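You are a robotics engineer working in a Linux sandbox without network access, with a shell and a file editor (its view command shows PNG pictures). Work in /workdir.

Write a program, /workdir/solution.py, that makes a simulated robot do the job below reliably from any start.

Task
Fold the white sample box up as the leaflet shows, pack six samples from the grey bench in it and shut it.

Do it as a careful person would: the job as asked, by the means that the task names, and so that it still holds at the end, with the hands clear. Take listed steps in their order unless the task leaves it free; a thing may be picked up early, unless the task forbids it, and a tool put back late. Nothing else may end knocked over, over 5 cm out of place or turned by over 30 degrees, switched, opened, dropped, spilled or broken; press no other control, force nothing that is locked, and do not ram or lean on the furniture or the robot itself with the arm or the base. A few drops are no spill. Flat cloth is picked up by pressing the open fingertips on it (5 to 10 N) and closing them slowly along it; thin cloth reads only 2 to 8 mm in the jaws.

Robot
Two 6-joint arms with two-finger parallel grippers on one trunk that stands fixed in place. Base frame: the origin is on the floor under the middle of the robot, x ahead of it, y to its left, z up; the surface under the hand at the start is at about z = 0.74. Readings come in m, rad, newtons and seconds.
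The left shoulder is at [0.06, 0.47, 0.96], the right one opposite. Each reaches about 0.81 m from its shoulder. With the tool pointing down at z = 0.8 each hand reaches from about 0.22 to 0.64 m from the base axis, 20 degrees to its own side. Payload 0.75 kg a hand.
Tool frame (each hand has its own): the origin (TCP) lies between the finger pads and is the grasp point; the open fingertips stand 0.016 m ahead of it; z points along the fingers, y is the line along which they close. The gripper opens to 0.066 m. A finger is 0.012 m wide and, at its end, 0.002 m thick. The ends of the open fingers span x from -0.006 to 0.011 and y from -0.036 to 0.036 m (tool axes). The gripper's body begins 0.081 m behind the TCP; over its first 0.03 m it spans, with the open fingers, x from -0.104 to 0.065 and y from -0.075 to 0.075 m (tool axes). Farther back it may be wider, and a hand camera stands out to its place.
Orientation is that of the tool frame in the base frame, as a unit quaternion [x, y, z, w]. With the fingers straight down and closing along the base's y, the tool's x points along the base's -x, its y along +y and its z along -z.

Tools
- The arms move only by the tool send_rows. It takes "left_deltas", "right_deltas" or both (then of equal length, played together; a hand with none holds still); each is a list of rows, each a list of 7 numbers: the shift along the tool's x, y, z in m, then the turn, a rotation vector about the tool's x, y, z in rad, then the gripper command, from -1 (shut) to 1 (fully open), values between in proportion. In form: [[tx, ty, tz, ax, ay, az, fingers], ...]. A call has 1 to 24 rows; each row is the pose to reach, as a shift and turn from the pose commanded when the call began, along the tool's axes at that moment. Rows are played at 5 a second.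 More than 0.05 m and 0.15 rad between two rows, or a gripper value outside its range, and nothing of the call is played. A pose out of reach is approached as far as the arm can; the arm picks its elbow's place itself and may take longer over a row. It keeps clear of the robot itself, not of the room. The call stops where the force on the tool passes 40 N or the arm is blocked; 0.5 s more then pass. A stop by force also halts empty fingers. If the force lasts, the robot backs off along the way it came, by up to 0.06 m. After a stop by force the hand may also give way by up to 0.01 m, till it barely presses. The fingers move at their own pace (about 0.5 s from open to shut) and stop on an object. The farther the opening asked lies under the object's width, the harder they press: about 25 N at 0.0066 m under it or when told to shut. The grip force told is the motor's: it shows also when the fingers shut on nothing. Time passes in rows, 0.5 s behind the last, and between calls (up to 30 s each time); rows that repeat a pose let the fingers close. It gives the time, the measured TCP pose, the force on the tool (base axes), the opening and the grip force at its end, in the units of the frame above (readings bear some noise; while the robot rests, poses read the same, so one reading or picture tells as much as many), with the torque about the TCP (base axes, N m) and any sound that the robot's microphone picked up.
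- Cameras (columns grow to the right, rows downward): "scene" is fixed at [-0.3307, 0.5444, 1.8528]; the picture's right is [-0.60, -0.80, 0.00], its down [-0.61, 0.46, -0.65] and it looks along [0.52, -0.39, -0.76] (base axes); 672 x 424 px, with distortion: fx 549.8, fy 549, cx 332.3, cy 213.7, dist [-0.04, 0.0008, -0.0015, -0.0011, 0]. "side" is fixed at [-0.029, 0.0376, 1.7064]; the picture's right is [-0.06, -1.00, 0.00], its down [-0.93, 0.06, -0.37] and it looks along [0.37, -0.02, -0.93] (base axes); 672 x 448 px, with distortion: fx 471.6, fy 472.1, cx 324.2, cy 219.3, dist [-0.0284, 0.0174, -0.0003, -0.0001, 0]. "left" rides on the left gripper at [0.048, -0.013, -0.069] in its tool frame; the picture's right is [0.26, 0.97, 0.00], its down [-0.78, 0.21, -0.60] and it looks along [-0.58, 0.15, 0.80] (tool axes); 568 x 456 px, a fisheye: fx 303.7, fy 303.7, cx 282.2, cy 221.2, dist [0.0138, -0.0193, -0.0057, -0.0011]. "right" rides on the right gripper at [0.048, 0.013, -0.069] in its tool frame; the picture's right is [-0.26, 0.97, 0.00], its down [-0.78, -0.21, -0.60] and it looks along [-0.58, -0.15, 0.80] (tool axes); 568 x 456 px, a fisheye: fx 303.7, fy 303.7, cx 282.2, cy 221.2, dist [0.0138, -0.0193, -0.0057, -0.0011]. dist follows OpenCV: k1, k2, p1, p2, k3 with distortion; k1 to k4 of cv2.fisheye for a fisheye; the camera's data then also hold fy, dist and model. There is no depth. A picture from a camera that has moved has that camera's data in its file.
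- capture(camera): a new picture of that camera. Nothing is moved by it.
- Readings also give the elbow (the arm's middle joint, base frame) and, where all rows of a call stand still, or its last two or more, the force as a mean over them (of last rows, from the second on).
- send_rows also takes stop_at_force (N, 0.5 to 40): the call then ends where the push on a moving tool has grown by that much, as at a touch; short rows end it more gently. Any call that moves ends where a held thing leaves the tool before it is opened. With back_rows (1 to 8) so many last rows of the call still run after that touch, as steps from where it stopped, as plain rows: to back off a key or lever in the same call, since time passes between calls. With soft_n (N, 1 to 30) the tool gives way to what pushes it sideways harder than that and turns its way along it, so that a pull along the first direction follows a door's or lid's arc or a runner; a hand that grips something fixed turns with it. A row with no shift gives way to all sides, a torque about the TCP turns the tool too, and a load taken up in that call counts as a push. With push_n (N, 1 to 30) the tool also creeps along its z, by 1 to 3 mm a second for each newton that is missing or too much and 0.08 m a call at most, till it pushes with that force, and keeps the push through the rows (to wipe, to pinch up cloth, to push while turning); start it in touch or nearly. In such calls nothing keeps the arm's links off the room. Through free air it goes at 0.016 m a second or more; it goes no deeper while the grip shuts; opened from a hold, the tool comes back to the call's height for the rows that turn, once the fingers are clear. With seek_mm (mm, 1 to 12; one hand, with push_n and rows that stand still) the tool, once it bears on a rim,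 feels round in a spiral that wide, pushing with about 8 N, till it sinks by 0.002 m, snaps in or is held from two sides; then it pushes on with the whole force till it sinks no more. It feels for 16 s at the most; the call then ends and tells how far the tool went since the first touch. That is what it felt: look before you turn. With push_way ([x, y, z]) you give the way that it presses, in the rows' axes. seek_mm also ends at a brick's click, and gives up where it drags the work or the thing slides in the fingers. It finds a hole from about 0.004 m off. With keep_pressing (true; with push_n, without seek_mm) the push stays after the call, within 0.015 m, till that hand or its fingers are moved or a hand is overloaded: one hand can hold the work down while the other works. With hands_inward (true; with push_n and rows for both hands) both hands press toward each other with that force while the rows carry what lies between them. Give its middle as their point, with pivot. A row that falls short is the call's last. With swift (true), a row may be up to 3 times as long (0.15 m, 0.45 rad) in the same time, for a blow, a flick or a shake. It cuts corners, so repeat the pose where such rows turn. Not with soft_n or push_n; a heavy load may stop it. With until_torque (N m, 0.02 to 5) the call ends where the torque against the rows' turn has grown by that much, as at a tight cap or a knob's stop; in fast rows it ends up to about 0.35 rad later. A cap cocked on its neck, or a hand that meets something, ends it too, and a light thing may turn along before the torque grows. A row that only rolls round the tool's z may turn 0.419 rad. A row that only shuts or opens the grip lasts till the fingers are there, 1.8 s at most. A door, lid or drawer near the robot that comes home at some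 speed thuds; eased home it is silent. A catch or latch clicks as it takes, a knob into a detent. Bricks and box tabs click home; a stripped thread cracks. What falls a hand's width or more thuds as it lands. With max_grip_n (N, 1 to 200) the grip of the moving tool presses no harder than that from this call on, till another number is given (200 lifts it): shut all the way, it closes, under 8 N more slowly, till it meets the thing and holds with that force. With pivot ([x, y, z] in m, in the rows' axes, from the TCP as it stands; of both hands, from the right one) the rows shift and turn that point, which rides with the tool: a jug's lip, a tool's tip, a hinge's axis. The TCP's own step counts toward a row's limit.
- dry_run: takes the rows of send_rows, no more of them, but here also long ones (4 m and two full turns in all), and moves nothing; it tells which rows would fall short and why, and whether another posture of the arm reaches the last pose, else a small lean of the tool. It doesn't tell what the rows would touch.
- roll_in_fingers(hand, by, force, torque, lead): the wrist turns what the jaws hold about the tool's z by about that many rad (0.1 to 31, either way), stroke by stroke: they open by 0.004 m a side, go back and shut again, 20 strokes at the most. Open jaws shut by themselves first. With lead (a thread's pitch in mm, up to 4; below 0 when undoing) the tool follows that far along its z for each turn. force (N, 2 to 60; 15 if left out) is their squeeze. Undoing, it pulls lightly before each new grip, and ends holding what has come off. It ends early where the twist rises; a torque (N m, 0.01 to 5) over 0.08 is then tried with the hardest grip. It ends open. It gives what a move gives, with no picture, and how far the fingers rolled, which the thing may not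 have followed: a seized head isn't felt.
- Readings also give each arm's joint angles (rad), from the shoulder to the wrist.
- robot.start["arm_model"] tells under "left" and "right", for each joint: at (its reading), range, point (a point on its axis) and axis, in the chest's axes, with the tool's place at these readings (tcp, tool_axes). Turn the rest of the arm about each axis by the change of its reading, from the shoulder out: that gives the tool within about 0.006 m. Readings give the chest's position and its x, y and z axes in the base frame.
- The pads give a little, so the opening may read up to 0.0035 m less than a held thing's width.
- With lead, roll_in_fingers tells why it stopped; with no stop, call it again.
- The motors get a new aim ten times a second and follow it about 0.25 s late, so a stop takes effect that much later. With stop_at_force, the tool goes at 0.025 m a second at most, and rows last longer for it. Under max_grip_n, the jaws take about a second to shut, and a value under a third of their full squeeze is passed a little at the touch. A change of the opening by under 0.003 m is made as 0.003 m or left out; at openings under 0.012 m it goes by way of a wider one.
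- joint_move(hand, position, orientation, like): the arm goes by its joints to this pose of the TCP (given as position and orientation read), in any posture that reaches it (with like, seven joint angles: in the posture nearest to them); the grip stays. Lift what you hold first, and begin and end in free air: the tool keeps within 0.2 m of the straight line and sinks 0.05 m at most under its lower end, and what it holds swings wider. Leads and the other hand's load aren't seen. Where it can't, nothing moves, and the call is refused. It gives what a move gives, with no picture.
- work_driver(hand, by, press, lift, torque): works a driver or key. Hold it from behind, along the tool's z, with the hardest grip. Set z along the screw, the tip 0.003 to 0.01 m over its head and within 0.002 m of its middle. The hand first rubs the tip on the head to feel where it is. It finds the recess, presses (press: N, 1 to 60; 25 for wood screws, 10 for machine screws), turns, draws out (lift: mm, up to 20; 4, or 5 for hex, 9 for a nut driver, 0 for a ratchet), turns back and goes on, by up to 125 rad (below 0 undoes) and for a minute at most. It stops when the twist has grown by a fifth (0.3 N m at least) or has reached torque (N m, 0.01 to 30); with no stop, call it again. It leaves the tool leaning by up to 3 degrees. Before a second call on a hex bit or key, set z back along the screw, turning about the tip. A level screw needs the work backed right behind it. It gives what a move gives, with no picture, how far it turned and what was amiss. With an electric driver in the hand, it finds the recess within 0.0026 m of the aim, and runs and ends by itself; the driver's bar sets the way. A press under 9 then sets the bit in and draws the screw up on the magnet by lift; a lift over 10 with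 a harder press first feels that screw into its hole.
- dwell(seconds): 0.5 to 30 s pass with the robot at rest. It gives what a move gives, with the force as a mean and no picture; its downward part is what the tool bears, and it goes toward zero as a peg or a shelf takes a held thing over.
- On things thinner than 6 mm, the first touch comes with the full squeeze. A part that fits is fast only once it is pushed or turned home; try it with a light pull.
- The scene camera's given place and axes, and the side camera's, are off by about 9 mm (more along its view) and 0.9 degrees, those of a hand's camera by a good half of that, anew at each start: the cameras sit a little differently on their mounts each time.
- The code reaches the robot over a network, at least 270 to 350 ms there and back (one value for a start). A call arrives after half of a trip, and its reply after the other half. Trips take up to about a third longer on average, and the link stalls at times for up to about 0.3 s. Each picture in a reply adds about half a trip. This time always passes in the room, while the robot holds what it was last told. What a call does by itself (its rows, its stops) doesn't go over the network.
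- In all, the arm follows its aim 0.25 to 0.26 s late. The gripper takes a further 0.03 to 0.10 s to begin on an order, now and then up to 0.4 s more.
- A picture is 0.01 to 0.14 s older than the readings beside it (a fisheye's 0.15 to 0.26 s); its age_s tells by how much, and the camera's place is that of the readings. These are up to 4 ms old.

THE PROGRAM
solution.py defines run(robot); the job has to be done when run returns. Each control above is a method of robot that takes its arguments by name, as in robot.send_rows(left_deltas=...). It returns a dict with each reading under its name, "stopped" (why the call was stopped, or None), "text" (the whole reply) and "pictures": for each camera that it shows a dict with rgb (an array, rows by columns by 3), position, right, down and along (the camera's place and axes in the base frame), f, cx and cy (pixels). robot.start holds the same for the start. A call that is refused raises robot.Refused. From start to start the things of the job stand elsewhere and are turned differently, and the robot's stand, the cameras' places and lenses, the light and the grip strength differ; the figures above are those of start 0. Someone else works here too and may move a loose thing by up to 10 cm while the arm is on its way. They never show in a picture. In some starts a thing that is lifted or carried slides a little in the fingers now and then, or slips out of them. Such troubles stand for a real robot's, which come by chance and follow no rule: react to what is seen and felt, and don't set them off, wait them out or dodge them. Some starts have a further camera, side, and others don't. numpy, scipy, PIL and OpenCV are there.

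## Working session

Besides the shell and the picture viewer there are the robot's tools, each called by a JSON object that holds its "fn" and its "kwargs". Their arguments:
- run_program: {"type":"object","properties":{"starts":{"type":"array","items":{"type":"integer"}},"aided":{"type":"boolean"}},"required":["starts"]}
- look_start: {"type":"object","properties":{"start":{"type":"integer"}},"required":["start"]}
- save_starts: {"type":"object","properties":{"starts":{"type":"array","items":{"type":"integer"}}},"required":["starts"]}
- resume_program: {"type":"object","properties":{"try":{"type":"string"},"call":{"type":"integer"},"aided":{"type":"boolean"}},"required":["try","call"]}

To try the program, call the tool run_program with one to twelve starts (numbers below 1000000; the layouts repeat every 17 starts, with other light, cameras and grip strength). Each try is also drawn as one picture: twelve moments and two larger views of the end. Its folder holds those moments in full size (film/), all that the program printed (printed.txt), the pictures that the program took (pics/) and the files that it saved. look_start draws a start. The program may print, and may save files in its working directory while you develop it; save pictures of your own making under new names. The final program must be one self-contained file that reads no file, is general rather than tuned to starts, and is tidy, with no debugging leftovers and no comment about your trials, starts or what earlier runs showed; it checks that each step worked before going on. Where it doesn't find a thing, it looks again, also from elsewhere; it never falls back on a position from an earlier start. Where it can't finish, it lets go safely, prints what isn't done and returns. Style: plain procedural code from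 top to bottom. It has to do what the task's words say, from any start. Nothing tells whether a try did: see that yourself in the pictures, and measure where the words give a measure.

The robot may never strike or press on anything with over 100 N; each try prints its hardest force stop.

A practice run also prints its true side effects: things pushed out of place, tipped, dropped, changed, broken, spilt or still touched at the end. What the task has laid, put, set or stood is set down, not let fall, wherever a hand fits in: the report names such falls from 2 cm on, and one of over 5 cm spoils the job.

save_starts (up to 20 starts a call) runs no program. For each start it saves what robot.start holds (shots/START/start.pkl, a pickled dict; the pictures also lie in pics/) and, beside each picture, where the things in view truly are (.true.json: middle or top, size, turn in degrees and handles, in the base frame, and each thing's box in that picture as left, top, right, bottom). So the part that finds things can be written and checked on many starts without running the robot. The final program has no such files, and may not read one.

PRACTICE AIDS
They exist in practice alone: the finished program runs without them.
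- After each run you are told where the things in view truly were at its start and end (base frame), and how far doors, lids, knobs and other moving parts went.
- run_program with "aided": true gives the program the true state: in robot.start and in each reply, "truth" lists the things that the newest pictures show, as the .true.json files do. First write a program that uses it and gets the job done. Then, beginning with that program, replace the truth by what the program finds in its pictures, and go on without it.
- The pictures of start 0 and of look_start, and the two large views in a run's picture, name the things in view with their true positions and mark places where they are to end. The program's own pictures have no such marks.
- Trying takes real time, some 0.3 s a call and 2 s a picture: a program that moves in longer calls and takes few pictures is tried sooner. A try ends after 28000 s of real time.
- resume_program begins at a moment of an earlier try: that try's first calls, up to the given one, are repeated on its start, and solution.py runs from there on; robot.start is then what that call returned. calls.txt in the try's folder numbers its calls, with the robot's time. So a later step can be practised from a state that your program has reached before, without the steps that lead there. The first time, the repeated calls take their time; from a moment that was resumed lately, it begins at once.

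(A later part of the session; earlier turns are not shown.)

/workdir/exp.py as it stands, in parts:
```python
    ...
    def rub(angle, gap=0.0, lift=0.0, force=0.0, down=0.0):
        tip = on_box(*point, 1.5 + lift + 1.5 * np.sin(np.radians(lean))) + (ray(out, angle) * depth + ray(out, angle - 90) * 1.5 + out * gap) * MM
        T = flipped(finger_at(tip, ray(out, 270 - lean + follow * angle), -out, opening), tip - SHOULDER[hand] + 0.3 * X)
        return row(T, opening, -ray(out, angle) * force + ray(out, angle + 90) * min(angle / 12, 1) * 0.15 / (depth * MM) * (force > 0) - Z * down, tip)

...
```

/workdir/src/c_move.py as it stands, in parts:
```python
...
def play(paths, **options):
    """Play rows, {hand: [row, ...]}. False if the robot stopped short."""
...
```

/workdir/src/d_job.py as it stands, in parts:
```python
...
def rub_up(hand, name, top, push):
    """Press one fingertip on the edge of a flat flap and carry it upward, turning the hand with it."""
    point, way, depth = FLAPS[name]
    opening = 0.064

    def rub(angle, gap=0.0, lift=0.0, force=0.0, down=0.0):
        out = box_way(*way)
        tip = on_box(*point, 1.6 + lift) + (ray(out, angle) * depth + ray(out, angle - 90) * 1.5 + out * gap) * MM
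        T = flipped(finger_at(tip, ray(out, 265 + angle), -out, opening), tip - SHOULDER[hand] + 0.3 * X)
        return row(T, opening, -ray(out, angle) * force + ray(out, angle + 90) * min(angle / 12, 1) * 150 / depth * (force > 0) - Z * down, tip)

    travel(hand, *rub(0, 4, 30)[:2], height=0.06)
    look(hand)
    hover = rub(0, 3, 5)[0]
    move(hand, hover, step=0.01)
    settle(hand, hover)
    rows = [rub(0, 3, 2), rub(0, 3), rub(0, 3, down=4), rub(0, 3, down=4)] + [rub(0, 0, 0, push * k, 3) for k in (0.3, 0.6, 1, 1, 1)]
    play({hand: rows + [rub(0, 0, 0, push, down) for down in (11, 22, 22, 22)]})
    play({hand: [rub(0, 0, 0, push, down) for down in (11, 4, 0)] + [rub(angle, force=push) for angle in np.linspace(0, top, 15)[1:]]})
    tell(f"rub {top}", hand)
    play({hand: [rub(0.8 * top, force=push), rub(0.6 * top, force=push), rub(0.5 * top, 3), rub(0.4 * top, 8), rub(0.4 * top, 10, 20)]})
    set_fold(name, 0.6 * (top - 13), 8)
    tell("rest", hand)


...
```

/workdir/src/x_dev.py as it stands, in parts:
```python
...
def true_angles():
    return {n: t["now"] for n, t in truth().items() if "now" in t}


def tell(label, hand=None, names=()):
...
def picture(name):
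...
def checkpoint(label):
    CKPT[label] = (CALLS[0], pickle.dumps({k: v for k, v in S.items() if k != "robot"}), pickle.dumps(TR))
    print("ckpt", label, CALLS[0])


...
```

```bash
cd /workdir; cat src/x_dev.py exp.py exp_trial.py res.py build.sh off.py
```

```text
import pickle
np.set_printoptions(precision=1, suppress=True, linewidth=200)
LOG = []
RESUME = None
FROM = None
TR = {}


def truth(reply=None):
    for t in (reply or S["reply"]).get("truth", []):
        if t["name"].startswith("white sample box"):
            TR[t["name"][17:] or "base"] = dict(t, clock=S["reply"]["clock"])
    return TR


def true_angles():
    return {n: t["now"] for n, t in truth().items() if "now" in t}


def tell(label, hand=None, names=()):
    if OFFLINE:
        return OFFLINE(label)
    t = truth()
    if "base" not in t:
        return print(f"{S['reply']['clock']:.0f}s {label}")
    b = t["base"]
    s = f"{S['reply']['clock']:.0f}s {label}: box {b['centre'][0]*1000:.0f},{b['centre'][1]*1000:.0f},{b['yaw']:.0f}" + (f" t{b['tilt']}" if b["tilt"] else "") + " " + " ".join(
        "".join(w[0] for w in n.split()) + ("" if v["clock"] == S["reply"]["clock"] else "?") + f"={v['now']:.0f}" for n, v in t.items() if "now" in v and (abs(v["now"]) > 0.6 or n in names))
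    fmt = lambda v, d=1: ",".join(f"{x:.{d}f}" for x in v)
    for h in ([hand] if isinstance(hand, str) else hand or []):
        B = inv(box_pose())
        s += f" |{h[0]} {fmt(put(B @ where(h), TIP) * 1000, 0)} lag {fmt((put(B @ where(h), TIP) - put(B @ meant(h), TIP)) * 1000)} w{S['reply'][h + '_width'] * 1000:.1f} g{S['reply'][h + '_grasp_force']:.0f} F{fmt(np.array(S['reply'][h + '_force']) @ B[:3, :3].T, 0)}"
    print(s)


_note = note
def note(reply):
    _note(reply)
    for line in reply["text"].split("\n"):
        if line and not line.startswith(("left_", "right_", "chest", "clock", "left joints", "right joints", "stops so far")):
            print("   ##", line[:200])
    if ABORT and (reply["stopped"] and "left the tool" not in reply["stopped"] or any("out of reach" in k for k in reply)):
        tell("STOP", HANDS)
        raise RuntimeError("stop")
    LOG.append(dict(r={k: v for k, v in reply.items() if k != "pictures"}, q=dict(S["q"]), aim=dict(S["aim"]), goal=dict(S["goal"])))
    return reply


_picture = picture
def picture(name):
    reply = S["robot"].capture(camera=name)
    truth(reply)
    if CHEAT:
        b = TR.get("base")
        if b and any(t["name"] == "white sample box" for t in reply["truth"]):
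            e = S["x"][SLOT["box"]]
            if abs(e[3:5] - b["centre"][:2]).max() > 0.0012 or abs(np.degrees(e[2]) - b["yaw"]) > 0.8:
                e[2:5] = np.radians(b["yaw"]), *b["centre"][:2]
            i = np.arange(116, 119)
            S["P"][i] = 0; S["P"][:, i] = 0; S["P"][i, i] = np.square([0.005, 0.0005, 0.0005])
        for n, a in true_angles().items():
            if n in FOLDS:
                i = fold_slot(n)
                if any(t["name"] == "white sample box " + n for t in reply["truth"]):
                    S["x"][i] = np.radians(a); S["P"][i] = 0; S["P"][:, i] = 0; S["P"][i, i] = 1e-4
    pic = prepare(name, reply["pictures"][name])
    LOG.append(dict(pic={k: v for k, v in pic.items() if k != "grey"}, x=S["x"].copy(), P=S["P"].copy(), truth=reply.get("truth"), mount=S["mount"], clock=S["reply"]["clock"]))
    return pic


def dump():
    pickle.dump(LOG, open("log.pkl", "wb"))


def cheat(*names):
    for n, a in true_angles().items():
        if n in FOLDS and (n in names or not names) and TR[n]["clock"] == S["reply"]["clock"]:
            S["x"][fold_slot(n)] = np.radians(a)


_look = look
def look(camera):
    pic = _look(camera)
    t = truth().get("base")
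    if t and not OFFLINE:
        e = S["x"][SLOT["box"]]
        f = fold_angles()
        bad = " ".join("".join(w[0] for w in n.split()) + f"{f[n]:.0f}/{v:.0f}" for n, v in true_angles().items() if n in f and abs(f[n] - v) > 3)
        d = (e[3:5] - t["centre"][:2]) * 1000
        if bad or abs(d).max() > 2.5 or VERBOSE:
            print(f"   look {camera} err {d[0]:.0f},{d[1]:.0f},{np.degrees(e[2]) - t['yaw']:.1f} {bad}")
        if abs(d).max() > 12 and ABORT:
            raise RuntimeError("look error")
    return pic


OFFLINE = VERBOSE = CHEAT = False
ABORT = True


class Counting:
    def __init__(self, robot):
        self.robot, self.start, self.Refused = robot, robot.start, robot.Refused

    def __getattr__(self, name):
        def call(**kw):
            CALLS[0] += 1
            return getattr(self.robot, name)(**kw)
        return call


CALLS = [0]
CKPT = {}


def checkpoint(label):
    CKPT[label] = (CALLS[0], pickle.dumps({k: v for k, v in S.items() if k != "robot"}), pickle.dumps(TR))
    print("ckpt", label, CALLS[0])


def restore(robot):
    import base64, zlib
    CALLS[0], state, tr = pickle.loads(zlib.decompress(base64.b64decode(RESUME)))
    S.update(pickle.loads(state), robot=robot)
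    TR.update(pickle.loads(tr))


def run(robot):
    robot = Counting(robot)
    try:
        if RESUME:
            restore(robot)
        experiment(robot)
    finally:
        checkpoint('end')
        dump()
        pickle.dump(CKPT, open("ckpt.pkl", "wb"))


CENTRES = np.array([(.417,.175),(.374,.135),(.465,.236),(.448,.249),(.448,.206),(.485,.177),(.41,.166),(.389,.145),(.353,.279),(.435,.215),(.404,.239),(.48,.226),(.533,.207),(.498,.181),(.397,.266),(.396,.194),(.404,.22)])


def layout(robot):
    return int(np.linalg.norm(CENTRES - truth(robot.start)["base"]["centre"][:2], axis=1).argmin())


def two_tips(a, b, xdir):
    y = unit(b - a)
    return pose_at((a + b) / 2, np.cross(xdir, y), y), np.linalg.norm(b - a)


def tip_on(hand, panel, out):
    """Trailing fingertip's inner corner in the panel's flat frame (true angles)."""
    a = dict(fold_angles(), **{n: v for n, v in true_angles().items() if n in FOLDS})
    T, w = where(hand), S["reply"][hand + "_width"]
    p = max((put(T, TIP + Y * k * w / 2) for k in (-1, 1)), key=lambda p: p @ out)
    return put(inv(panel_frames(box_pose(), a)[panel]), p) * 1000, (p[2] - BENCH) * 1000


CHEAT = True


def trial(hand, name, panel, lean, press, push, top, follow):
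    point, way, depth = FLAPS[name]
    opening = 0.064
    out = box_way(*way)

    def rub(angle, gap=0.0, lift=0.0, force=0.0, down=0.0):
        tip = on_box(*point, 1.5 + lift + 1.5 * np.sin(np.radians(lean))) + (ray(out, angle) * depth + ray(out, angle - 90) * 1.5 + out * gap) * MM
        T = flipped(finger_at(tip, ray(out, 270 - lean + follow * angle), -out, opening), tip - SHOULDER[hand] + 0.3 * X)
        return row(T, opening, -ray(out, angle) * force + ray(out, angle + 90) * min(angle / 12, 1) * 0.15 / (depth * MM) * (force > 0) - Z * down, tip)

    def say(l):
        p, z = tip_on(hand, panel, out); a = true_angles()
        print(f"  {l}: tip {p[1]:.1f},{p[2]:.1f} z{z:.1f}", *(f"{a[n]:.1f}" for n in FOLDS if hangs_on(panel, n)), np.array(S["reply"][hand + "_force"]))
    print("lean", lean, "press", press, "push", push, "follow", follow)
    travel(hand, *rub(0, 4, 30)[:2], height=0.06)
    look(hand)
    hover = rub(0, 3, 5)[0]
    move(hand, hover, step=0.01)
    settle(hand, hover)
    play({hand: [rub(0, 3, 2), rub(0, 3), rub(0, 3, down=4), rub(0, 3, down=4)]})
    play({hand: [rub(0, 0, 0, push * k, 3) for k in (0.3, 0.6, 1, 1)]})
    play({hand: [rub(0, 0, 0, push, press * k) for k in (0.5, 1, 1)]}); say("pressed")
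    play({hand: [rub(0, 0, 0, push, press * k) for k in (0.5, 0.2, 0)] + [rub(a, force=push) for a in np.linspace(0, top, 8)[1:]]}); say(top)
    play({hand: [rub(top, force=push / 2), rub(top / 2, 3), rub(top / 3, 8), rub(top / 3, 10, 20)]})


def experiment(robot):
    if FROM == "end":
        unpin("right")
        withdraw("right")
        for _ in range(2):
            picture("scene")
            travel("left", shifted(pin_pose("left", 0, 60, 20), Z * 0.03), JAW)
            d = np.r_[[0.41, -0.055] - on_box(0, 0)[:2], 0]
            if np.linalg.norm(d) < 0.015: break
            slide({"left": pin_pose("left", 0, 60, 20)}, frame(p=d + unit(d) * 0.012), 12)
            tell("slid", "left")
        picture("scene")
        pin("left", 0, 45, 40, 25)
        for n in FOLDS:
            if "ear" in n: set_fold(n, -39, 1)
        checkpoint("pinned")
    if FROM in ("end", "pinned"):
        sweep_ear("right", "left front ear", 150)
        sweep_ear("right", "right front ear", 150)
        checkpoint("ears")
    if FROM != "rubbed":
        rub_up("right", "front wall", 38, 6.5)
        checkpoint("rubbed")
    picture("right")
    if true_angles()["front wall"] > 5:
        roll_front("right")
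    picture("scene")


def offline(robot):
    S["x"][SLOT["box"]] = [0, 0, 0, 0.41, -0.055, 0]
    withdraw("left"); withdraw("right")
    set_fold("left side", 76, 1); set_fold("right side", 76, 1)
    pin("left", 0, 45, 40, 25); tell("pin")
    sweep_ear("right", "left front ear")
    sweep_ear("right", "right front ear")
    rub_up("right", "front wall", 38, 6.5)
    set_fold("front wall", 13, 1)
    roll_front("right")


CHEAT = True


def trial(hand, name, panel, lean, press, push, top, follow):
    point, way, depth = FLAPS[name]
    opening = 0.064
    out = box_way(*way)

    def rub(angle, gap=0.0, lift=0.0, force=0.0, down=0.0):
        tip = on_box(*point, 1.5 + lift + 1.5 * np.sin(np.radians(lean))) + (ray(out, angle) * depth + ray(out, angle - 90) * 1.5 + out * gap) * MM
        T = flipped(finger_at(tip, ray(out, 270 - lean + follow * angle), -out, opening), tip - SHOULDER[hand] + 0.3 * X)
        return row(T, opening, -ray(out, angle) * force + ray(out, angle + 90) * min(angle / 12, 1) * 0.15 / (depth * MM) * (force > 0) - Z * down, tip)

    def say(l):
        p, z = tip_on(hand, panel, out); a = true_angles()
        print(f"  {l}: tip {p[1]:.1f},{p[2]:.1f} z{z:.1f}", *(f"{a[n]:.1f}" for n in FOLDS if hangs_on(panel, n)), np.array(S["reply"][hand + "_force"]))
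    print("lean", lean, "press", press, "push", push, "follow", follow)
    travel(hand, *rub(0, 4, 30)[:2], height=0.06)
    look(hand)
    hover = rub(0, 3, 5)[0]
    move(hand, hover, step=0.01)
    settle(hand, hover)
    play({hand: [rub(0, 3, 2), rub(0, 3), rub(0, 3, down=4), rub(0, 3, down=4)]})
    play({hand: [rub(0, 0, 0, push * k, 3) for k in (0.3, 0.6, 1, 1)]})
    play({hand: [rub(0, 0, 0, push, press * k) for k in (0.5, 1, 1)]}); say("pressed")
    play({hand: [rub(0, 0, 0, push, press * k) for k in (0.5, 0.2, 0)] + [rub(a, force=push) for a in np.linspace(0, top, 8)[1:]]}); say(top)
    play({hand: [rub(top, force=push / 2), rub(top / 2, 3), rub(top / 3, 8), rub(top / 3, 10, 20)]})


def experiment(robot):
    for lean, press, push, follow in ((5, 22, 5, 0), (5, 22, 5, 1), (5, 22, 8, 1), (5, 22, 8, 0), (5, 8, 5, 1.4), (5, 22, 3.5, 1)):
        trial("right", "front wall", "inner wall", lean, press, push, 17, follow)
    trial("right", "front wall", "inner wall", 5, 22, 5, 35, 1)


def offline(robot):
    S["x"][SLOT["box"]] = [0, 0, 0, 0.41, -0.055, 0]
    withdraw("left"); withdraw("right")
    set_fold("left side", 76, 1); set_fold("right side", 76, 1)
    pin("left", 0, 45, 40, 25); tell("pin")
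    sweep_ear("right", "left front ear")
    sweep_ear("right", "right front ear")
    rub_up("right", "front wall", 35, 10)
    set_fold("front wall", 13, 1)
    roll_front("right")
# python3 res.py RUN START LABEL : build solution.py that resumes from that checkpoint
import sys,glob,pickle,base64,zlib,subprocess
subprocess.run(['./build.sh']+sys.argv[4:])
d=glob.glob(f'runs/{int(sys.argv[1]):03d}_start{sys.argv[2]}')[0]
c=pickle.load(open(d+'/ckpt.pkl','rb'))[sys.argv[3]]
st=pickle.loads(c[1]); st['reply']={k:v for k,v in st['reply'].items() if k!='pictures'}
c=(c[0],pickle.dumps(st),c[2])
open('solution.py','a').write(f'\n\nRESUME = "{base64.b64encode(zlib.compress(pickle.dumps(c))).decode()}"\nFROM = "{sys.argv[3]}"\n')
print('try',d[5:],'call',c[0])
#!/bin/bash
cd /workdir; cat src/[a-w]*_*.py src/x_dev.py ${1:-exp.py} > solution.py; python3 -m py_compile solution.py
# offline kinematic check: python3 off.py  (runs offline(robot) of exp.py against a perfectly tracking fake robot)
import glob,pickle,sys
from scipy.spatial import cKDTree
exec(''.join(open(f).read() for f in sorted(glob.glob('src/[a-x]*_*.py')))+open(sys.argv[1] if len(sys.argv)>1 else 'exp.py').read())
def boxpts(x,y,z,d=10):
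    g=[np.linspace(a,b,max(2,int((b-a)/d)+1)) for a,b in (x,y,z)]
    return np.stack(np.meshgrid(*g),-1).reshape(-1,3)
BODYP=np.r_[boxpts((-22,22),(-75,75),(-103,-76)),boxpts((-104,-60),(-22,22),(-125,-85)),boxpts((-60,30),(-30,30),(-200,-103),15),boxpts((38,65),(-22,22),(-80,-59))]*MM
def fingers(w):
    P=[]
    for z in np.linspace(8,-76,15):
        d=16-z; hx=min(28,5+d*0.34); t=min(28,1.5+d*0.45)
        P+=[(3.5*(d<30)+sx*hx,s*(w*500+y),z) for s in(-1,1) for sx in(-1,0,1) for y in (d*0.087,t)]
    return np.array(P)*MM
W={}
class Fake:
    Refused=Exception
    def __init__(s):
        s.start=pickle.load(open('shots/7/start.pkl','rb')); s.n=0; s.t=0
    def reply(s):
        r={'stopped':None,'text':'','clock':s.t}
        for h in HANDS:
            q=S['goal'][h]; r[h+'_joint angles']=np.insert(q,2,0); r[h+'_position']=told(h,q)[:3,3]; r[h+'_width']=max(S['opening'][h],0.045 if S.get('fakehold') else 0); r[h+'_grasp_force']=20
        return r
    def send_rows(s,**k):
        for h in HANDS:
            rows=k.get(h+'_deltas')
            if rows:
                s.t+=len(rows)*.2+.9; prev=np.eye(4)
                for r in rows:
                    T=frame(spin(r[3:6]),r[:3]); d=inv(prev)@T; prev=T
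                    if np.linalg.norm(d[:3,3])>.05 or np.linalg.norm(rotvec(d[:3,:3]))>.15: print('!!! STEP',h,np.linalg.norm(d[:3,3]),np.linalg.norm(rotvec(d[:3,:3])))
        return s.reply()
    def joint_move(s,**k): return s.reply()
    def dwell(s,**k): return s.reply()
def low(k,v,extra=''):
    if v<W.get(k,(9,))[0]: W[k]=(v,extra)
def cloud(h,T,w): return put(T,np.r_[BODYP,fingers(w)])
_play=play
def play(paths,**o):
    for h,path in paths.items():
        oh=HANDS[h=='left']; tree=cKDTree(cloud(oh,meant(oh),S['opening'][oh])); w=S['opening'][h]; q=S['goal'][h]
        fr=panel_frames(box_pose(),fold_angles())
        bp=cKDTree(np.concatenate([put(fr[n],RIM_PLACE[RIM_PANEL==i]) for i,n in enumerate(NAMES)]))
        for T,op,wr in path:
            w=w if op is None else op; q=solve(h,T,q); qq=q+GIVE*SIGN[h]*[wr@twists(F)[:,:3]@ax for F,ax in zip(chain(h,q),AXES)]; j=np.minimum(qq-LOW,HIGH-qq)
            low('slack',j.min(),f'{h[0]}{j.argmin()+1}'); low('pitch',abs(q[4]),h[0]); low('miss',-np.linalg.norm(true_tool(h,q)[:3,3]-T[:3,3]),h[0])
            B=put(T,BODYP); low('bench',B[:,2].min()-BENCH,h[0]); low('room',room_gap(T),h[0]); low('hands',tree.query(cloud(h,T,w))[0].min()); low('box',bp.query(B)[0].min(),h[0])
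    return _play(paths,**o)
def OFFLINE(label):
    if W: print(f"{S['robot'].t:4.0f} {label:12s}",' '.join(f"{k} {v*(1 if k in('slack','pitch') else 1000):.{2 if k in('slack','pitch') else 0}f}{e}" for k,(v,e) in W.items()))
    W.clear()
picture=look=lambda c:None
settle=lambda *a,**k:None
r=Fake(); begin(r)
for h in HANDS: S['aim'][h]=told(h,S['q'][h])
offline(r)
```

```bash
cd /workdir; cat src/b_see.py src/bb_find.py; ls runs | tail -5; cat runs/038_start7/printed.txt | tail -40
```

```text
# ---------------------------------------------------------------- cameras

def given_pose(pic):
    axes = np.array([pic["right"], pic["down"], pic["along"]]).T
    return frame(Rotation.from_matrix(axes).as_matrix(), pic["position"])


def project(pic, eye, points):
    """Pixels of base-frame points; NaN outside the lens's field."""
    c, k = put(inv(eye), points), pic["dist"]
    r = np.hypot(c[..., 0], c[..., 1]) + 1e-12
    angle = np.arctan2(r, c[..., 2])
    if pic["model"] == "fisheye":
        scale = np.where(angle < 1.03, angle * np.polyval([k[3], k[2], k[1], k[0], 1], angle ** 2) / r, np.nan)
        x, y = c[..., 0] * scale, c[..., 1] * scale
    else:
        depth = np.where(angle < 0.95, c[..., 2], np.nan)
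        a, b = c[..., 0] / depth, c[..., 1] / depth
        r2 = a * a + b * b
        scale = np.polyval([k[4], k[1], k[0], 1], r2)
        x = a * scale + 2 * k[2] * a * b + k[3] * (r2 + 2 * a * a)
        y = b * scale + k[2] * (r2 + 2 * b * b) + 2 * k[3] * a * b
    return np.stack([pic["f"] * x + pic["cx"], pic["fy"] * y + pic["cy"]], -1)


def pixel_slopes(pic, eye, points):
    """Pixels of points, and their change per metre along each base axis."""
    pixels = project(pic, eye, points)
    return pixels, np.stack([project(pic, eye, points + 1e-5 * a) - pixels for a in np.eye(3)], -1) / 1e-5


def sample(image, pixels):
    return ndimage.map_coordinates(image, np.nan_to_num(pixels[..., ::-1], nan=-9).T, order=1, cval=np.nan).T


# ---------------------------------------------------------------- one estimate of arms, cameras and box

SLOT = {"left": slice(0, 48), "right": slice(48, 96), "scene": slice(96, 102), "side": slice(102, 108),
        "jitter": slice(108, 114), "box": slice(114, 120), "folds": slice(120, 134)}
FINGER_EDGES = np.array([[[8.7, 0.1, 16], [13.6, 10.5, -8.2]], [[-1.7, 0, 16], [6.6, 0.1, 16]],
                         [[-19.9, 5.3, -37.2], [-1.7, 0, 16]]]) * MM


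def begin_estimate():
    arm = np.tile(np.r_[np.full(3, 0.006), np.full(3, 0.0012)], (8, 1))
    arm[:6, :3] += 0.04 * np.array(AXES)
    arm[0] += [0.008, 0.008, 0, 0.003, 0.003, 0.003]
    arm[7] = [0.008] * 3 + [0.0035] * 3
    fixed = [0.015] * 3 + [0.01] * 3
    spread = np.r_[arm.ravel(), arm.ravel(), fixed, fixed, np.zeros(6), 1e-4, 1e-4, 0.05, 0.02, 0.02, 1e-4, np.full(14, 0.002)]
    S["x"], S["P"] = np.zeros(len(spread)), np.diag(spread ** 2)


def loosen(index, spread):
    """Let some entries of the estimate have changed by about this much."""
    index = np.atleast_1d(np.arange(len(S["x"]))[index])
    S["P"][index, index] += np.square(spread)


def fold_slot(name):
    return SLOT["folds"].start + FOLDS.index(name)


def box_pose(x=None):
    e = (S["x"] if x is None else x)[SLOT["box"]]
    return frame(spin(Z * e[2]) @ spin([e[0], e[1], 0]), e[3:] + BENCH * Z)


def fold_angles(x=None):
    return dict(zip(FOLDS, np.degrees((S["x"] if x is None else x)[SLOT["folds"]])))


def true_tool(hand, q):
    return chain(hand, q, S["x"][SLOT[hand]])[-1]


def eye_of(pic, x):
    """The camera's true pose, and how each entry of the estimate moves it."""
    name, motion = pic["camera"], np.zeros((6, len(x)))
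    e = x[SLOT[name]]
    if name in HANDS:
        frames = chain(name, pic["joints"], e)
        frames.append(frames[-1] @ S["mount"][name] @ small(e[42:]))
    else:
        frames = [given_pose(pic) @ small(e)]
    motion[:, SLOT[name]] = np.hstack([twists(T) for T in frames])
    motion[:, SLOT["jitter"]] = twists(frames[-1])
    return frames[-1] @ small(x[SLOT["jitter"]]), motion


def prepare(name, pic):
    pic = dict(pic, camera=name, grey=cv2.GaussianBlur(pic["rgb"].min(2).astype(np.float32), (0, 0), 0.7))
    pic["white"] = np.percentile(pic["grey"], 98)
    if name in HANDS:
        pic["joints"] = joints_for(name, given_pose(pic) @ inv(S["mount"][name]), S["q"][name])
        pic["width"] = S["reply"][name + "_width"]
    return pic


def find_steps(pic, pixels, normals, reach, fits):
    """Along each normal, the offset of the strongest fall in brightness that `fits` (inner, outer level)."""
    offsets = np.arange(-np.max(reach) - 3, np.max(reach) + 3.01, 0.5)
    grey = sample(pic["grey"], pixels[:, None] + offsets[None, :, None] * normals[:, None]) / pic["white"]
    offsets = offsets[6:-6]
    fall = np.nan_to_num(grey[:, 4:-8] - grey[:, 8:-4])
    peaks = np.where(fits(grey[:, :-12], grey[:, 12:]) & (fall >= np.roll(fall, 1, 1)) & (fall > np.roll(fall, -1, 1)), fall, 0)
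    peaks[:, [0, -1]] = 0
    peaks *= np.clip(1.0 - 0.6 * (offsets / np.reshape(reach, (-1, 1))) ** 2, 0, 1) * (abs(offsets) <= np.reshape(reach, (-1, 1)))
    k, i = peaks.argmax(1).clip(1, len(offsets) - 2), np.arange(len(pixels))
    a, b, c = fall[i, k - 1], fall[i, k], fall[i, k + 1]
    return offsets[k] + np.clip(0.25 * (a - c) / (a - 2 * b + c - 1e-9), -0.5, 0.5), peaks[i, k] > 0.04


def box_edges(pic, x):
    """The box's outline against the bench as the estimate x has it: pixels, normals, and their slopes by x."""
    eye, eye_motion = eye_of(pic, x)
    frames = panel_frames(box_pose(x), fold_angles(x))
    T = np.array([frames[name] for name in NAMES])[RIM_PANEL]
    points = np.einsum("nij,nj->ni", T[:, :3, :3], RIM_PLACE) + T[:, :3, 3]
    outward, face = np.einsum("nij,nj->ni", T[:, :3, :3], RIM_NORMAL), T[:, :3, 2]
    sight = points - eye[:3, 3]
    across = unit(np.cross(sight, np.cross(outward, face)))
    across *= np.sign((across * outward).sum(1))[:, None]
    points = points + face * CARD / 2 * np.sign((across * face).sum(1))[:, None]
    distance = np.linalg.norm(sight, axis=1)
    beside = unit(points + across * np.maximum(3.5 * distance / pic["f"], 0.002)[:, None] - eye[:3, 3])
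    keep = np.isinf(first_hit(frames, eye[:3, 3], beside)[0]) & np.isinf(first_hit(frames, eye[:3, 3], unit(points + across * 0.0008 - eye[:3, 3]))[0])
    pixels, slopes = pixel_slopes(pic, eye, points)
    height, width = pic["grey"].shape
    keep &= (pixels > 4).all(1) & (pixels < [width - 5, height - 5]).all(1)
    points, pixels, slopes, panel = points[keep], pixels[keep], slopes[keep], RIM_PANEL[keep]
    along = np.einsum("nij,nj->ni", slopes, np.cross(outward, face)[keep])
    normals = unit(along[:, ::-1] * [1, -1])
    normals *= np.sign(np.einsum("ni,nij,nj->n", normals, slopes, across[keep]))[:, None]
    pull = np.einsum("ni,nij->nj", normals, slopes)
    wrench = np.c_[np.cross(points, pull), pull]
    J = -wrench @ eye_motion
    J[:, SLOT["box"]] = wrench @ np.c_[twists(frames["base"])[:, :3], twists(np.eye(4))[:, 3:]]
    for j, name in enumerate(FOLDS):
        point, axis = crease(name)
        axis = frames[name][:3, :3] @ axis
        J[:, fold_slot(name)] = wrench @ np.r_[axis, np.cross(put(frames[name], point), axis)] * CARRIES[panel, j]
    return pixels, normals, J, panel


def card_step(inner, outer):
    return (inner > 0.45) & (outer < 0.8 * inner) & (outer > 0.13)


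def finger_edges(pic, x):
    """The outline of a hand's own fingertips in its camera."""
    name = pic["camera"]
    eye = S["mount"][name] @ small(x[SLOT[name]][42:])
    points, ways = [], []
    for side in (-1, 1):
        for (a, b), count in zip(FINGER_EDGES if pic["width"] > 0.01 else FINGER_EDGES[:1], (12, 5, 12)):
            for t in np.linspace(0.15, 0.9, count):
                points.append((a + (b - a) * t + Y * pic["width"] / 2) * [1, side, 1])
                ways.append((b - a) * [1, side, 1] * side)
    points = np.array(points)
    pixels, slopes = pixel_slopes(pic, eye, points)
    normals = unit(np.einsum("nij,nj->ni", slopes, ways)[:, ::-1] * [-1, 1])
    pull = np.einsum("ni,nij->nj", normals, slopes)
    J = np.zeros((len(points), len(x)))
    J[:, SLOT[name].stop - 6:SLOT[name].stop] = -np.c_[np.cross(points, pull), pull] @ twists(eye)
    return pixels, normals, J, np.zeros(len(points), int)


def finger_step(inner, outer):
    return (outer < 0.4) & (inner > 1.6 * outer)


def fit(pic, edges, fits, reaches, guess=None, noise=0.8):
    """Match model edges with the picture, from coarse to fine. Gives the new estimate and what matched."""
    prior, P = S["x"].copy(), S["P"].copy()
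    jitter = SLOT["jitter"]
    prior[jitter], P[jitter], P[:, jitter] = 0, 0, 0
    P[jitter, jitter] = np.diag(np.square([0.0015] * 3 + [0.0004] * 3))
    x = prior.copy() if guess is None else guess.copy()
    for reach in reaches:
        pixels, normals, J, panel = edges(pic, x)
        if len(pixels) < 8:
            return dict(x=prior, P=P, panel=panel, good=np.zeros(len(panel), bool), pixels=pixels)
        miss, found = find_steps(pic, pixels, normals, reach, fits)
        new = x
        for _ in range(4):
            weight = found / (1 + ((miss - J @ (new - x)) / (reach / (2 if new is x else 5))) ** 2) / max(noise, reach / 5) ** 2
            gain = np.linalg.solve(np.eye(len(x)) + P @ (J.T * weight) @ J, P)
            new = prior + gain @ (J.T @ (weight * (miss + J @ (x - prior))))
        good = found & (abs(miss - J @ (new - x)) < 1.2)
        x = new
    return dict(x=x, P=(gain + gain.T) / 2, panel=panel, good=good, pixels=pixels)


def accept(result):
    S["x"], S["P"] = result["x"], result["P"]


def felt(hand, point, height):
    """Learn from a touch that this point of the tool is that high over the bench."""
    frames = chain(hand, S["q"][hand], S["x"][SLOT[hand]])
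    at, J = put(frames[-1], point), np.zeros(len(S["x"]))
    J[SLOT[hand].start:SLOT[hand].stop - 6] = np.r_[np.cross(at, Z), Z] @ np.hstack([twists(T) for T in frames])
    gain = S["P"] @ J / (J @ S["P"] @ J + 0.0001 ** 2)
    S["x"], S["P"] = S["x"] + gain * (BENCH + height - at[2]), S["P"] - np.outer(gain, J @ S["P"])


def best_guess(pic, tries=1500):
    """Among estimates drawn from the uncertainty, the one whose outline best parts white from dark."""
    pixels, normals, J, _ = box_edges(pic, S["x"])
    if len(pixels) < 8:
        return S["x"]
    white = cv2.GaussianBlur(np.clip((pic["grey"] / pic["white"] - 0.45) / 0.25, 0, 1), (0, 0), 2)
    values, vectors = np.linalg.eigh(S["P"])
    draws = vectors * np.sqrt(values.clip(0)) @ np.random.default_rng(0).normal(size=(len(values), tries))
    best = np.zeros(len(values))
    for scale in (1, 0.5, 0.25, 0.1):
        steps = best[:, None] + draws * scale * np.linspace(0, 1.2, tries)
        at = pixels[::2, None] + normals[::2, None] * (J[::2] @ steps)[..., None]
        edge = normals[::2, None] * 4
        best = steps[:, np.nansum(sample(white, at - edge) - sample(white, at + edge), 0).argmax()]
    return S["x"] + best


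# ---------------------------------------------------------------- finding things

CELL = 0.002
GRID = np.stack(np.meshgrid(np.arange(0.05, 0.85, CELL), np.arange(-0.55, 0.75, CELL), indexing="ij"), -1)
SAMPLE = np.array([0.046, 0.056, 0.018])


def from_above(pic, image, height=0.0, coarse=1):
    """An image of this camera laid out on a level plane over the bench; zero where it isn't seen."""
    grid = GRID[::coarse, ::coarse]
    pixels = project(pic, eye_of(pic, S["x"])[0], np.dstack([grid, np.full(grid.shape[:2], BENCH + height)]))
    return cv2.remap(image.astype(np.float32), np.nan_to_num(pixels, nan=-9).astype(np.float32), None, cv2.INTER_LINEAR)


def search_box(pics, yaws):
    """Put the box where its shape covers most white and least grey in these pictures."""
    levels = [from_above(pic, np.interp(pic["grey"] / pic["white"], [0.15, 0.28, 0.5, 0.68], [0, -1, -1, 1]), coarse=3) for pic in pics]
    centre, best = box_pose()[:3, 3], (-np.inf,)
    for yaw in yaws:
        frames, score = panel_frames(frame(turn(Z, yaw), centre), fold_angles()), 0
        for pic, level in zip(pics, levels):
            eye, shape = given_pose(pic)[:3, 3], np.zeros((141, 141), np.float32)
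            for name in NAMES:
                corners = put(frames[name], np.c_[np.array(PANELS[name][3]) * MM, np.zeros(len(PANELS[name][3]))])
                shadow = eye + (corners - eye) * ((BENCH - eye[2]) / np.minimum(corners[:, 2:] - eye[2], -0.02))
                cv2.fillPoly(shape, [np.round((shadow - centre)[:, 1::-1] / (3 * CELL) + 70).astype(np.int32)], 1)
            ring = cv2.dilate(shape, np.ones((9, 9))) - shape
            score = score + cv2.filter2D(level, -1, shape - ring, borderType=cv2.BORDER_CONSTANT)
        score[GRID[::3, ::3, 0] > 0.63] = -np.inf
        cell = np.unravel_index(score.argmax(), score.shape)
        best = max(best, (score[cell], yaw, *GRID[::3, ::3][cell]))
    S["x"][SLOT["box"]] = [0, 0, np.radians(best[1]), best[2], best[3], 0]
    forget_box(0.015, 3)


def forget_box(shift, degrees):
    """The box may have slid and turned by about this much."""
    loosen(SLOT["box"], [0, 0, np.radians(degrees), shift, shift, 0])


def wood_in(pic):
    """How much each pixel looks like wood rather than bench, card or robot, from 0 to 1."""
    colour = cv2.GaussianBlur(pic["rgb"].astype(np.float32), (0, 0), 0.8) + 8
    warmth = np.log(colour[..., 0] / colour[..., 2])
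    lit = (pic["grey"] > 0.25 * pic["white"]) & (warmth < np.percentile(warmth, 70))
    return np.clip((warmth - np.median(warmth[lit]) - 0.2) / 0.2, 0, 1) * np.clip((colour[..., 0] - 26) / 8, 0, 1)


def samples_in(pic):
    """The labelled wooden blocks in a picture, as frames on the bench with x across their short side."""
    wood, area = wood_in(pic), np.s_[50:330, 30:400]
    top, foot = from_above(pic, wood, SAMPLE[2])[area], from_above(pic, wood)[area]
    bright = from_above(pic, pic["grey"], SAMPLE[2])[area]
    pale = np.clip((bright / (cv2.medianBlur(bright.astype(np.uint8), 61) + 10.0) - 0.9) / 0.5, 0, 1).astype(np.float32) * (1 - top)
    offsets = np.moveaxis(np.mgrid[-23:24, -23:24], 0, -1) * CELL
    best, yaws = np.zeros(top.shape), np.zeros(top.shape)
    for yaw in range(0, 360, 5):
        across, along = np.moveaxis(offsets @ turn(Z, yaw)[:2, :2], -1, 0)
        outside = np.maximum(abs(across) - SAMPLE[0] / 2, abs(along) - SAMPLE[1] / 2)
        body, label, ring = (np.float32(mask / mask.sum()) for mask in (
            (outside < 0) & (along < 0.008), (abs(across) < 0.018) & (abs(along - 0.0165) < 0.006), (outside > 0) & (outside < 0.008)))
        score = cv2.filter2D(top, -1, body - 0.3 * label) - 1.3 * cv2.filter2D(np.minimum(top, foot), -1, ring)
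        score *= np.sqrt(np.clip(cv2.filter2D(pale, -1, label - ring) / 0.6, 0, 1))
        yaws[score > best], best = yaw, np.maximum(best, score)
    best[(GRID[area][..., 0] > 0.64) & (GRID[area][..., 1] > -0.12)] = 0
    found = []
    while best.max() > 0.72:
        cell = np.unravel_index(best.argmax(), best.shape)
        found.append(frame(turn(Z, yaws[cell]), [*GRID[area][cell], BENCH]))
        best[np.linalg.norm(GRID[area] - GRID[area][cell], axis=2) < 0.052] = 0
    return found
034_start7
035_start7
036_start7
037_start7
038_start7
378s slid: box 419,-48,3 ls=90 lfe?=-38 lbe=-38 rs=90 rbe=-39 rfe?=-39 |l 23,-113,27 lag 3.5,3.7,-2.5 w65.3 g0 F-0,0,-5
ckpt pinned 159
397s left front ear 60: box 419,-48,3 ls=91 lfe=61 lbe=-38 rs=90 rbe?=-39 rfe?=-39 |r -37,-106,15 lag -0.6,1.0,0.6 w49.9 g0 F-7,-5,3
400s left front ear 150: box 419,-48,3 ls=86 lfe=150 lbe=-38 rs=90 rbe?=-39 rfe?=-39 |r -39,-47,14 lag -3.1,1.0,-0.3 w49.9 g0 F-5,-6,3
403s rest: box 419,-48,3 ls=84 lfe=78 lbe=-38 rs=90 rbe?=-39 rfe?=-39 |r -30,-95,54 lag 0.2,0.9,-0.3 w49.9 g0 F0,-0,-6
   look right err 0,-0,0.2 lfe82/78
410s right front ear 60: box 419,-48,3 ls=84 lfe=78 lbe?=-38 rs=83 rbe?=-39 rfe=65 |r 35,-106,14 lag -1.6,1.4,-0.4 w49.9 g0 F10,4,-5
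414s right front ear 150: box 419,-48,3 ls=84 lfe=78 lbe?=-38 rs=83 rbe?=-39 rfe=145 |r 38,-48,17 lag 2.2,-0.7,2.2 w49.9 g0 F-7,-5,2
416s rest: box 419,-48,3 ls=84 lfe=78 lbe?=-38 rs=82 rbe?=-39 rfe=76 |r 29,-96,54 lag -1.0,-0.2,-0.3 w49.9 g0 F-1,0,-5
ckpt ears 169
434s rub 38: box 419,-47,3 ls=84 fw=1 lfe=78 lbe?=-38 rs=82 rbe?=-39 rfe=75 |r -9,-113,37 lag -9.1,16.3,-3.9 w63.7 g0 F-9,-9,3
436s rest: box 419,-47,3 ls=84 fw=1 lfe=78 lbe?=-38 rs=82 rbe?=-39 rfe=75 |r 0,-151,39 lag 0.3,0.5,-0.6 w63.7 g0 F6,6,-4
ckpt rubbed 178
ckpt end 180
```

```bash
cd /workdir
python3 - <<'E'
s=open('/workdir/src/d_job.py').read()
old=s[s.index("    rows = [rub(0, 3, 2), rub(0, 3), rub(0, 3, down=4)"):s.index("    play({hand: [rub(0.8 * top")]
new='''    tell("hover", hand)
    play({hand: [rub(0, 3, 2), rub(0, 3), rub(0, 3, down=4), rub(0, 3, down=4)]})
    tell("down", hand)
    picture(hand)
    play({hand: [rub(0, 0, 0, push * k, 3) for k in (0.3, 0.6, 1, 1)]})
    tell("edge", hand)
    play({hand: [rub(0, 0, 0, push, down) for down in (11, 22, 22)]})
    tell("pressed", hand)
    play({hand: [rub(0, 0, 0, push, down) for down in (11, 4, 0)] + [rub(angle, force=push) for angle in np.linspace(0, 10, 5)[1:]]})
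    tell("rub 10", hand)
    play({hand: [rub(angle, force=push) for angle in np.linspace(10, top, 8)[1:]]})
    tell(f"rub {top}", hand)
'''
s=s.replace(old,new)
open('/workdir/src/d_job.py','w').write(s)
s=open('/workdir/exp.py').read()
s=s.replace('''        rub_up("right", "front wall", 38, 6.5)
        checkpoint("rubbed")''','''        for push in (6.5, 5, 8):
            rub_up("right", "front wall", 38, push)
            if true_angles()["front wall"] > 5: break
        checkpoint("rubbed")''')
open('/workdir/exp.py','w').write(s)
E
python3 res.py 38 7 ears
```

```text
try 038_start7 call 169
```

{"fn": "resume_program", "kwargs": {"try": "038_start7", "call": 169, "aided": true}}

```text
start 7: the program ran to its end; ended at 490 s after 49 calls; force stops 0; side effects: none; picture: runs/039_start7/film.png
truly, at the start (base frame, m): white sample box middle [0.389, 0.145, 0.741], turned 8.0 degrees; sample middle [0.488, -0.149, 0.749], turned -88.0 degrees; white sample box inside top [0.389, 0.146, 0.743], turned 8.0 degrees; sample middle [0.519, -0.224, 0.749], turned -82.0 degrees; sample middle [0.422, -0.239, 0.749], turned -78.0 degrees; sample middle [0.321, -0.248, 0.749], turned -67.0 degrees; sample middle [0.405, -0.112, 0.749], turned -96.0 degrees; sample middle [0.318, -0.102, 0.749], turned -119.0 degrees; white sample box front wall middle [0.403, 0.041, 0.741], turned to -0.0 degrees (shut 90.0, open 0.0); white sample box left front ear middle [0.285, 0.023, 0.741], turned to -0.0 degrees (shut 90.0, open 0.0); white sample box wall top middle [0.406, 0.016, 0.741], turned to -0.0 degrees (shut 90.0, open 0.0); white sample box inner wall middle [0.41, -0.01, 0.741], turned to 0.0 degrees (shut 90.0, open 0.0); white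 sample box left side middle [0.271, 0.129, 0.741], turned to 0.0 degrees (shut 90.0, open 0.0); white sample box right front ear middle [0.521, 0.054, 0.741], turned to -0.0 degrees (shut 90.0, open 0.0); white sample box back wall middle [0.375, 0.248, 0.741], turned to -0.0 degrees (shut 90.0, open 0.0); white sample box right side middle [0.507, 0.16, 0.741], turned to 0.0 degrees (shut 90.0, open 0.0)
truly, at the end (base frame, m): white sample box middle [0.421, -0.049, 0.742], turned 3.0 degrees; sample middle [0.591, -0.37, 0.749], turned -179.0 degrees; white sample box inside top [0.421, -0.047, 0.743], turned 3.0 degrees; sample middle [0.511, -0.37, 0.749], turned 179.0 degrees; sample middle [0.43, -0.371, 0.749], turned -177.0 degrees; sample middle [0.349, -0.372, 0.749], turned -178.0 degrees; sample middle [0.59, -0.294, 0.749], turned 179.0 degrees; sample middle [0.509, -0.294, 0.749], turned -179.0 degrees; white sample box inner wall middle [0.426, -0.138, 0.794], turned to 41.6 degrees (shut 90.0, open 0.0); white sample box back wall middle [0.415, 0.055, 0.742], turned to -0.1 degrees (shut 90.0, open 0.0); white sample box wall top middle [0.427, -0.158, 0.78], turned to 56.3 degrees (shut 90.0, open 0.0); white sample box front wall middle [0.426, -0.145, 0.759], turned to 50.5 degrees (shut 90.0, open 0.0); white sample box right front ear middle [0.493, -0.124, 0.764], turned to 87.5 degrees (shut 90.0, open 0.0); white sample box left front ear middle [0.358, -0.132, 0.764], turned to 87.7 degrees (shut 90.0, open 0.0); white sample box left side middle [0.325, -0.054, 0.764], turned to 90.6 degrees (shut 90.0, open 0.0); white sample box right side middle [0.517, -0.044, 0.764], turned to 90.4 degrees (shut 90.0, open 0.0)
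truly, parts that move: white sample box front wall turns from 90 (shut) to 0 (open) degrees: -0 at the start, -0 to 88.9 on the way, 50.5 at the end; white sample box left front ear turns from 90 (shut) to 0 (open) degrees: -0 at the start, -38.3 to 149.8 on the way, 87.7 at the end; white sample box wall top turns from 90 (shut) to 0 (open) degrees: -0 at the start, -0.3 to 98.3 on the way, 56.3 at the end; white sample box inner wall turns from 90 (shut) to 0 (open) degrees: 0 at the start, -0.1 to 76.6 on the way, 41.6 at the end; white sample box left side turns from 90 (shut) to 0 (open) degrees: 0 at the start, 0 to 91.2 on the way, 90.6 at the end; white sample box right front ear turns from 90 (shut) to 0 (open) degrees: -0 at the start, -39.4 to 144.6 on the way, 87.5 at the end; white sample box back wall turns from 90 (shut) to 0 (open) degrees: -0 at the start, -0.1 to -0 on the way, -0.1 at the end; white sample box right side turns from 90 (shut) to 0 (open) degrees: 0 at the start, 0 to 90.9 on the way, 90.4 at the end
,0.5,-0.2 w64.6 g3 F-6,-9,4
447s pressed: box 419,-47,3 ls=84 lfe=78 lbe?=-38 rs=82 rbe?=-39 rfe=75 |r -0,-143,2 lag -0.2,0.4,-0.7 w64.4 g2 F3,-4,25
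449s rub 10: box 419,-47,3 ls=84 fw=7 lfe=78 lbe?=-38 wt=4 iw=4 rs=82 rbe?=-39 rfe=75 |r -0,-142,14 lag -0.3,0.3,0.4 w64.6 g2 F-10,-12,3
452s rub 38: box 419,-46,3 ls=84 fw=28 lfe=78 lbe?=-38 wt=11 iw=9 rs=82 rbe?=-39 rfe=75 |r -1,-129,39 lag -0.6,1.1,-1.7 w64.4 g2 F-8,-15,4
453s rest: box 419,-46,3 ls=84 fw=9 lfe=78 lbe?=-38 wt=1 iw=1 rs=82 rbe?=-39 rfe=75 |r 1,-151,39 lag 1.0,0.3,-0.2 w63.7 g0 F9,7,-4
ckpt rubbed 192
462s scooped: box 419,-46,3 ls=84 fw=34 lfe=78 lbe?=-38 wt=10 iw=9 rs=82 rbe?=-39 rfe=75 |r 0,-151,55 lag 0.4,-2.1,-1.3 w0.0 g24 F-3,-6,-4
465s at (40, 60): box 419,-46,3 ls=84 fw=40 lfe=79 lbe?=-38 wt=44 iw=14 rs=82 rbe?=-39 rfe=76 |r 0,-116,71 lag 0.3,-0.2,0.4 w0.0 g24 F-8,-10,4
468s at (50, 85): box 419,-46,3 ls=82 fw=52 lfe=81 lbe?=-38 wt=70 iw=12 rs=82 rbe?=-39 rfe=81 |r 1,-91,67 lag 1.0,1.1,0.7 w12.6 g0 F3,1,4
470s at (70, 85): box 419,-46,3 ls=82 fw=66 lfe=84 lbe?=-38 wt=78 iw=11 rs=82 rbe?=-39 rfe=84 |r 0,-83,62 lag 0.5,-2.6,-2.3 w33.6 g0 F-9,-9,3
472s at (87, 85): box 419,-46,3 ls=83 fw=83 lfe=101 lbe?=-38 wt=77 iw=9 rs=83 rbe?=-39 rfe=101 |r 1,-72,55 lag 0.7,-2.9,-0.4 w45.8 g0 F-8,-8,4
474s at (89, 110): box 419,-46,3 ls=91 fw=89 lfe=90 lbe?=-38 wt=96 iw=10 rs=91 rbe?=-39 rfe=90 |r 1,-65,38 lag 1.0,0.0,-0.2 w43.0 g0 F-6,-5,5
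476s at (90, 135): box 419,-46,3 ls=91 fw=89 lfe=90 lbe?=-38 wt=98 iw=27 rs=91 rbe?=-39 rfe=90 |r 1,-66,29 lag 1.3,1.3,3.7 w33.8 g1 F1,2,9
   ## stopped in row 5 (right hand): the held thing left the tool; the commanded pose is now the measured one
479s at (90, 160): box 419,-46,3 ls=91 fw=89 lfe=90 lbe?=-38 wt=98 iw=58 rs=91 rbe?=-39 rfe=90 |r 1,-71,14 lag 0.0,0.0,0.0 w23.2 g3 F-5,-2,0
482s at (90, 180): box 419,-46,4 ls=91 fw=88 lfe=90 lbe?=-38 wt=90 iw=71 rs=91 rbe?=-39 rfe=90 |r 2,-72,14 lag 1.5,6.3,8.3 w19.3 g26 F5,6,1
483s pinch: box 421,-44,4 ls=91 fw=88 lfe=90 lbe?=-38 wt=88 iw=75 rs=91 rbe?=-39 rfe=90 |r 3,-71,15 lag 2.9,2.7,8.5 w18.9 g25 F-10,-9,7
485s down: box 421,-44,4 ls=91 fw=88 lfe=90 lbe?=-38 wt=87 iw=77 rs=91 rbe?=-39 rfe=90 |r 3,-71,14 lag 3.2,2.5,8.2 w18.2 g32 F-3,-4,21
487s open: box 421,-46,4 ls=91 fw=88 lfe=90 lbe?=-38 wt=84 iw=70 rs=91 rbe?=-39 rfe=90 |r 4,-71,16 lag 3.7,7.4,10.3 w25.3 g2 F8,7,-1
489s rest: box 421,-49,3 ls=91 fw=50 lfe=88 lbe?=-38 wt=56 iw=42 rs=90 rbe?=-39 rfe=88 |r 5,-73,76 lag 4.9,3.3,10.0 w24.6 g0 F0,-1,-5
ckpt end 218
```

```bash
cd /workdir; cat mont.py; ls runs/039_start7/pics | tr '\n' ' '
```

```text
import sys,cv2,numpy as np,glob,os
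def montage(files,cols=3,scale=1.0,out='tmp/a.png',gamma=1.0,labels=None):
    ims=[]
    for i,f in enumerate(files):
        im=cv2.imread(f) if isinstance(f,str) else f
        if gamma!=1: im=(255*(im/255.)**gamma).astype(np.uint8)
        im=cv2.resize(im,None,fx=scale,fy=scale,interpolation=cv2.INTER_AREA if scale<1 else cv2.INTER_CUBIC)
        lab=labels[i] if labels else (os.path.basename(f)[:-4] if isinstance(f,str) else '')
        cv2.putText(im,lab,(3,14),0,0.5,(0,255,255),1)
        ims.append(im)
    H=max(i.shape[0] for i in ims);W=max(i.shape[1] for i in ims)
    ims=[cv2.copyMakeBorder(i,0,H-i.shape[0],0,W-i.shape[1],cv2.BORDER_CONSTANT) for i in ims]
    while len(ims)%cols: ims.append(ims[0]*0)
    cv2.imwrite(out,np.vstack([np.hstack(ims[r:r+cols]) for r in range(0,len(ims),cols)]))
if __name__=='__main__':
    run=glob.glob(f'runs/{int(sys.argv[1]):03d}_*')[0]
    cols=int(sys.argv[2]);scale=float(sys.argv[3]);gamma=float(sys.argv[4])
    files=[]
    for p in sys.argv[5:]:
        files+=sorted(glob.glob(f'{run}/pics/{p}*.png')) or sorted(glob.glob(f'{run}/{p}*.png'))
    montage(files,cols,scale,gamma=gamma)
214_right.json 214_right.png 220_right.json 220_right.png 227_right.json 227_right.png 231_right.json 231_right.png 237_right.json 237_right.png 239_right.json 239_right.png 242_right.json 242_right.png 245_right.json 245_right.png 247_right.json 247_right.png 249_right.json 249_right.png 251_right.json 251_right.png 253_right.json 253_right.png 255_right.json 255_right.png 257_right.json 257_right.png 262_right.json 262_right.png 263_scene.json 263_scene.png 
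```

```bash
cd /workdir; python3 mont.py 39 3 0.7 0.8 249 251 253 255 262 263
```

```text
(no output)
```

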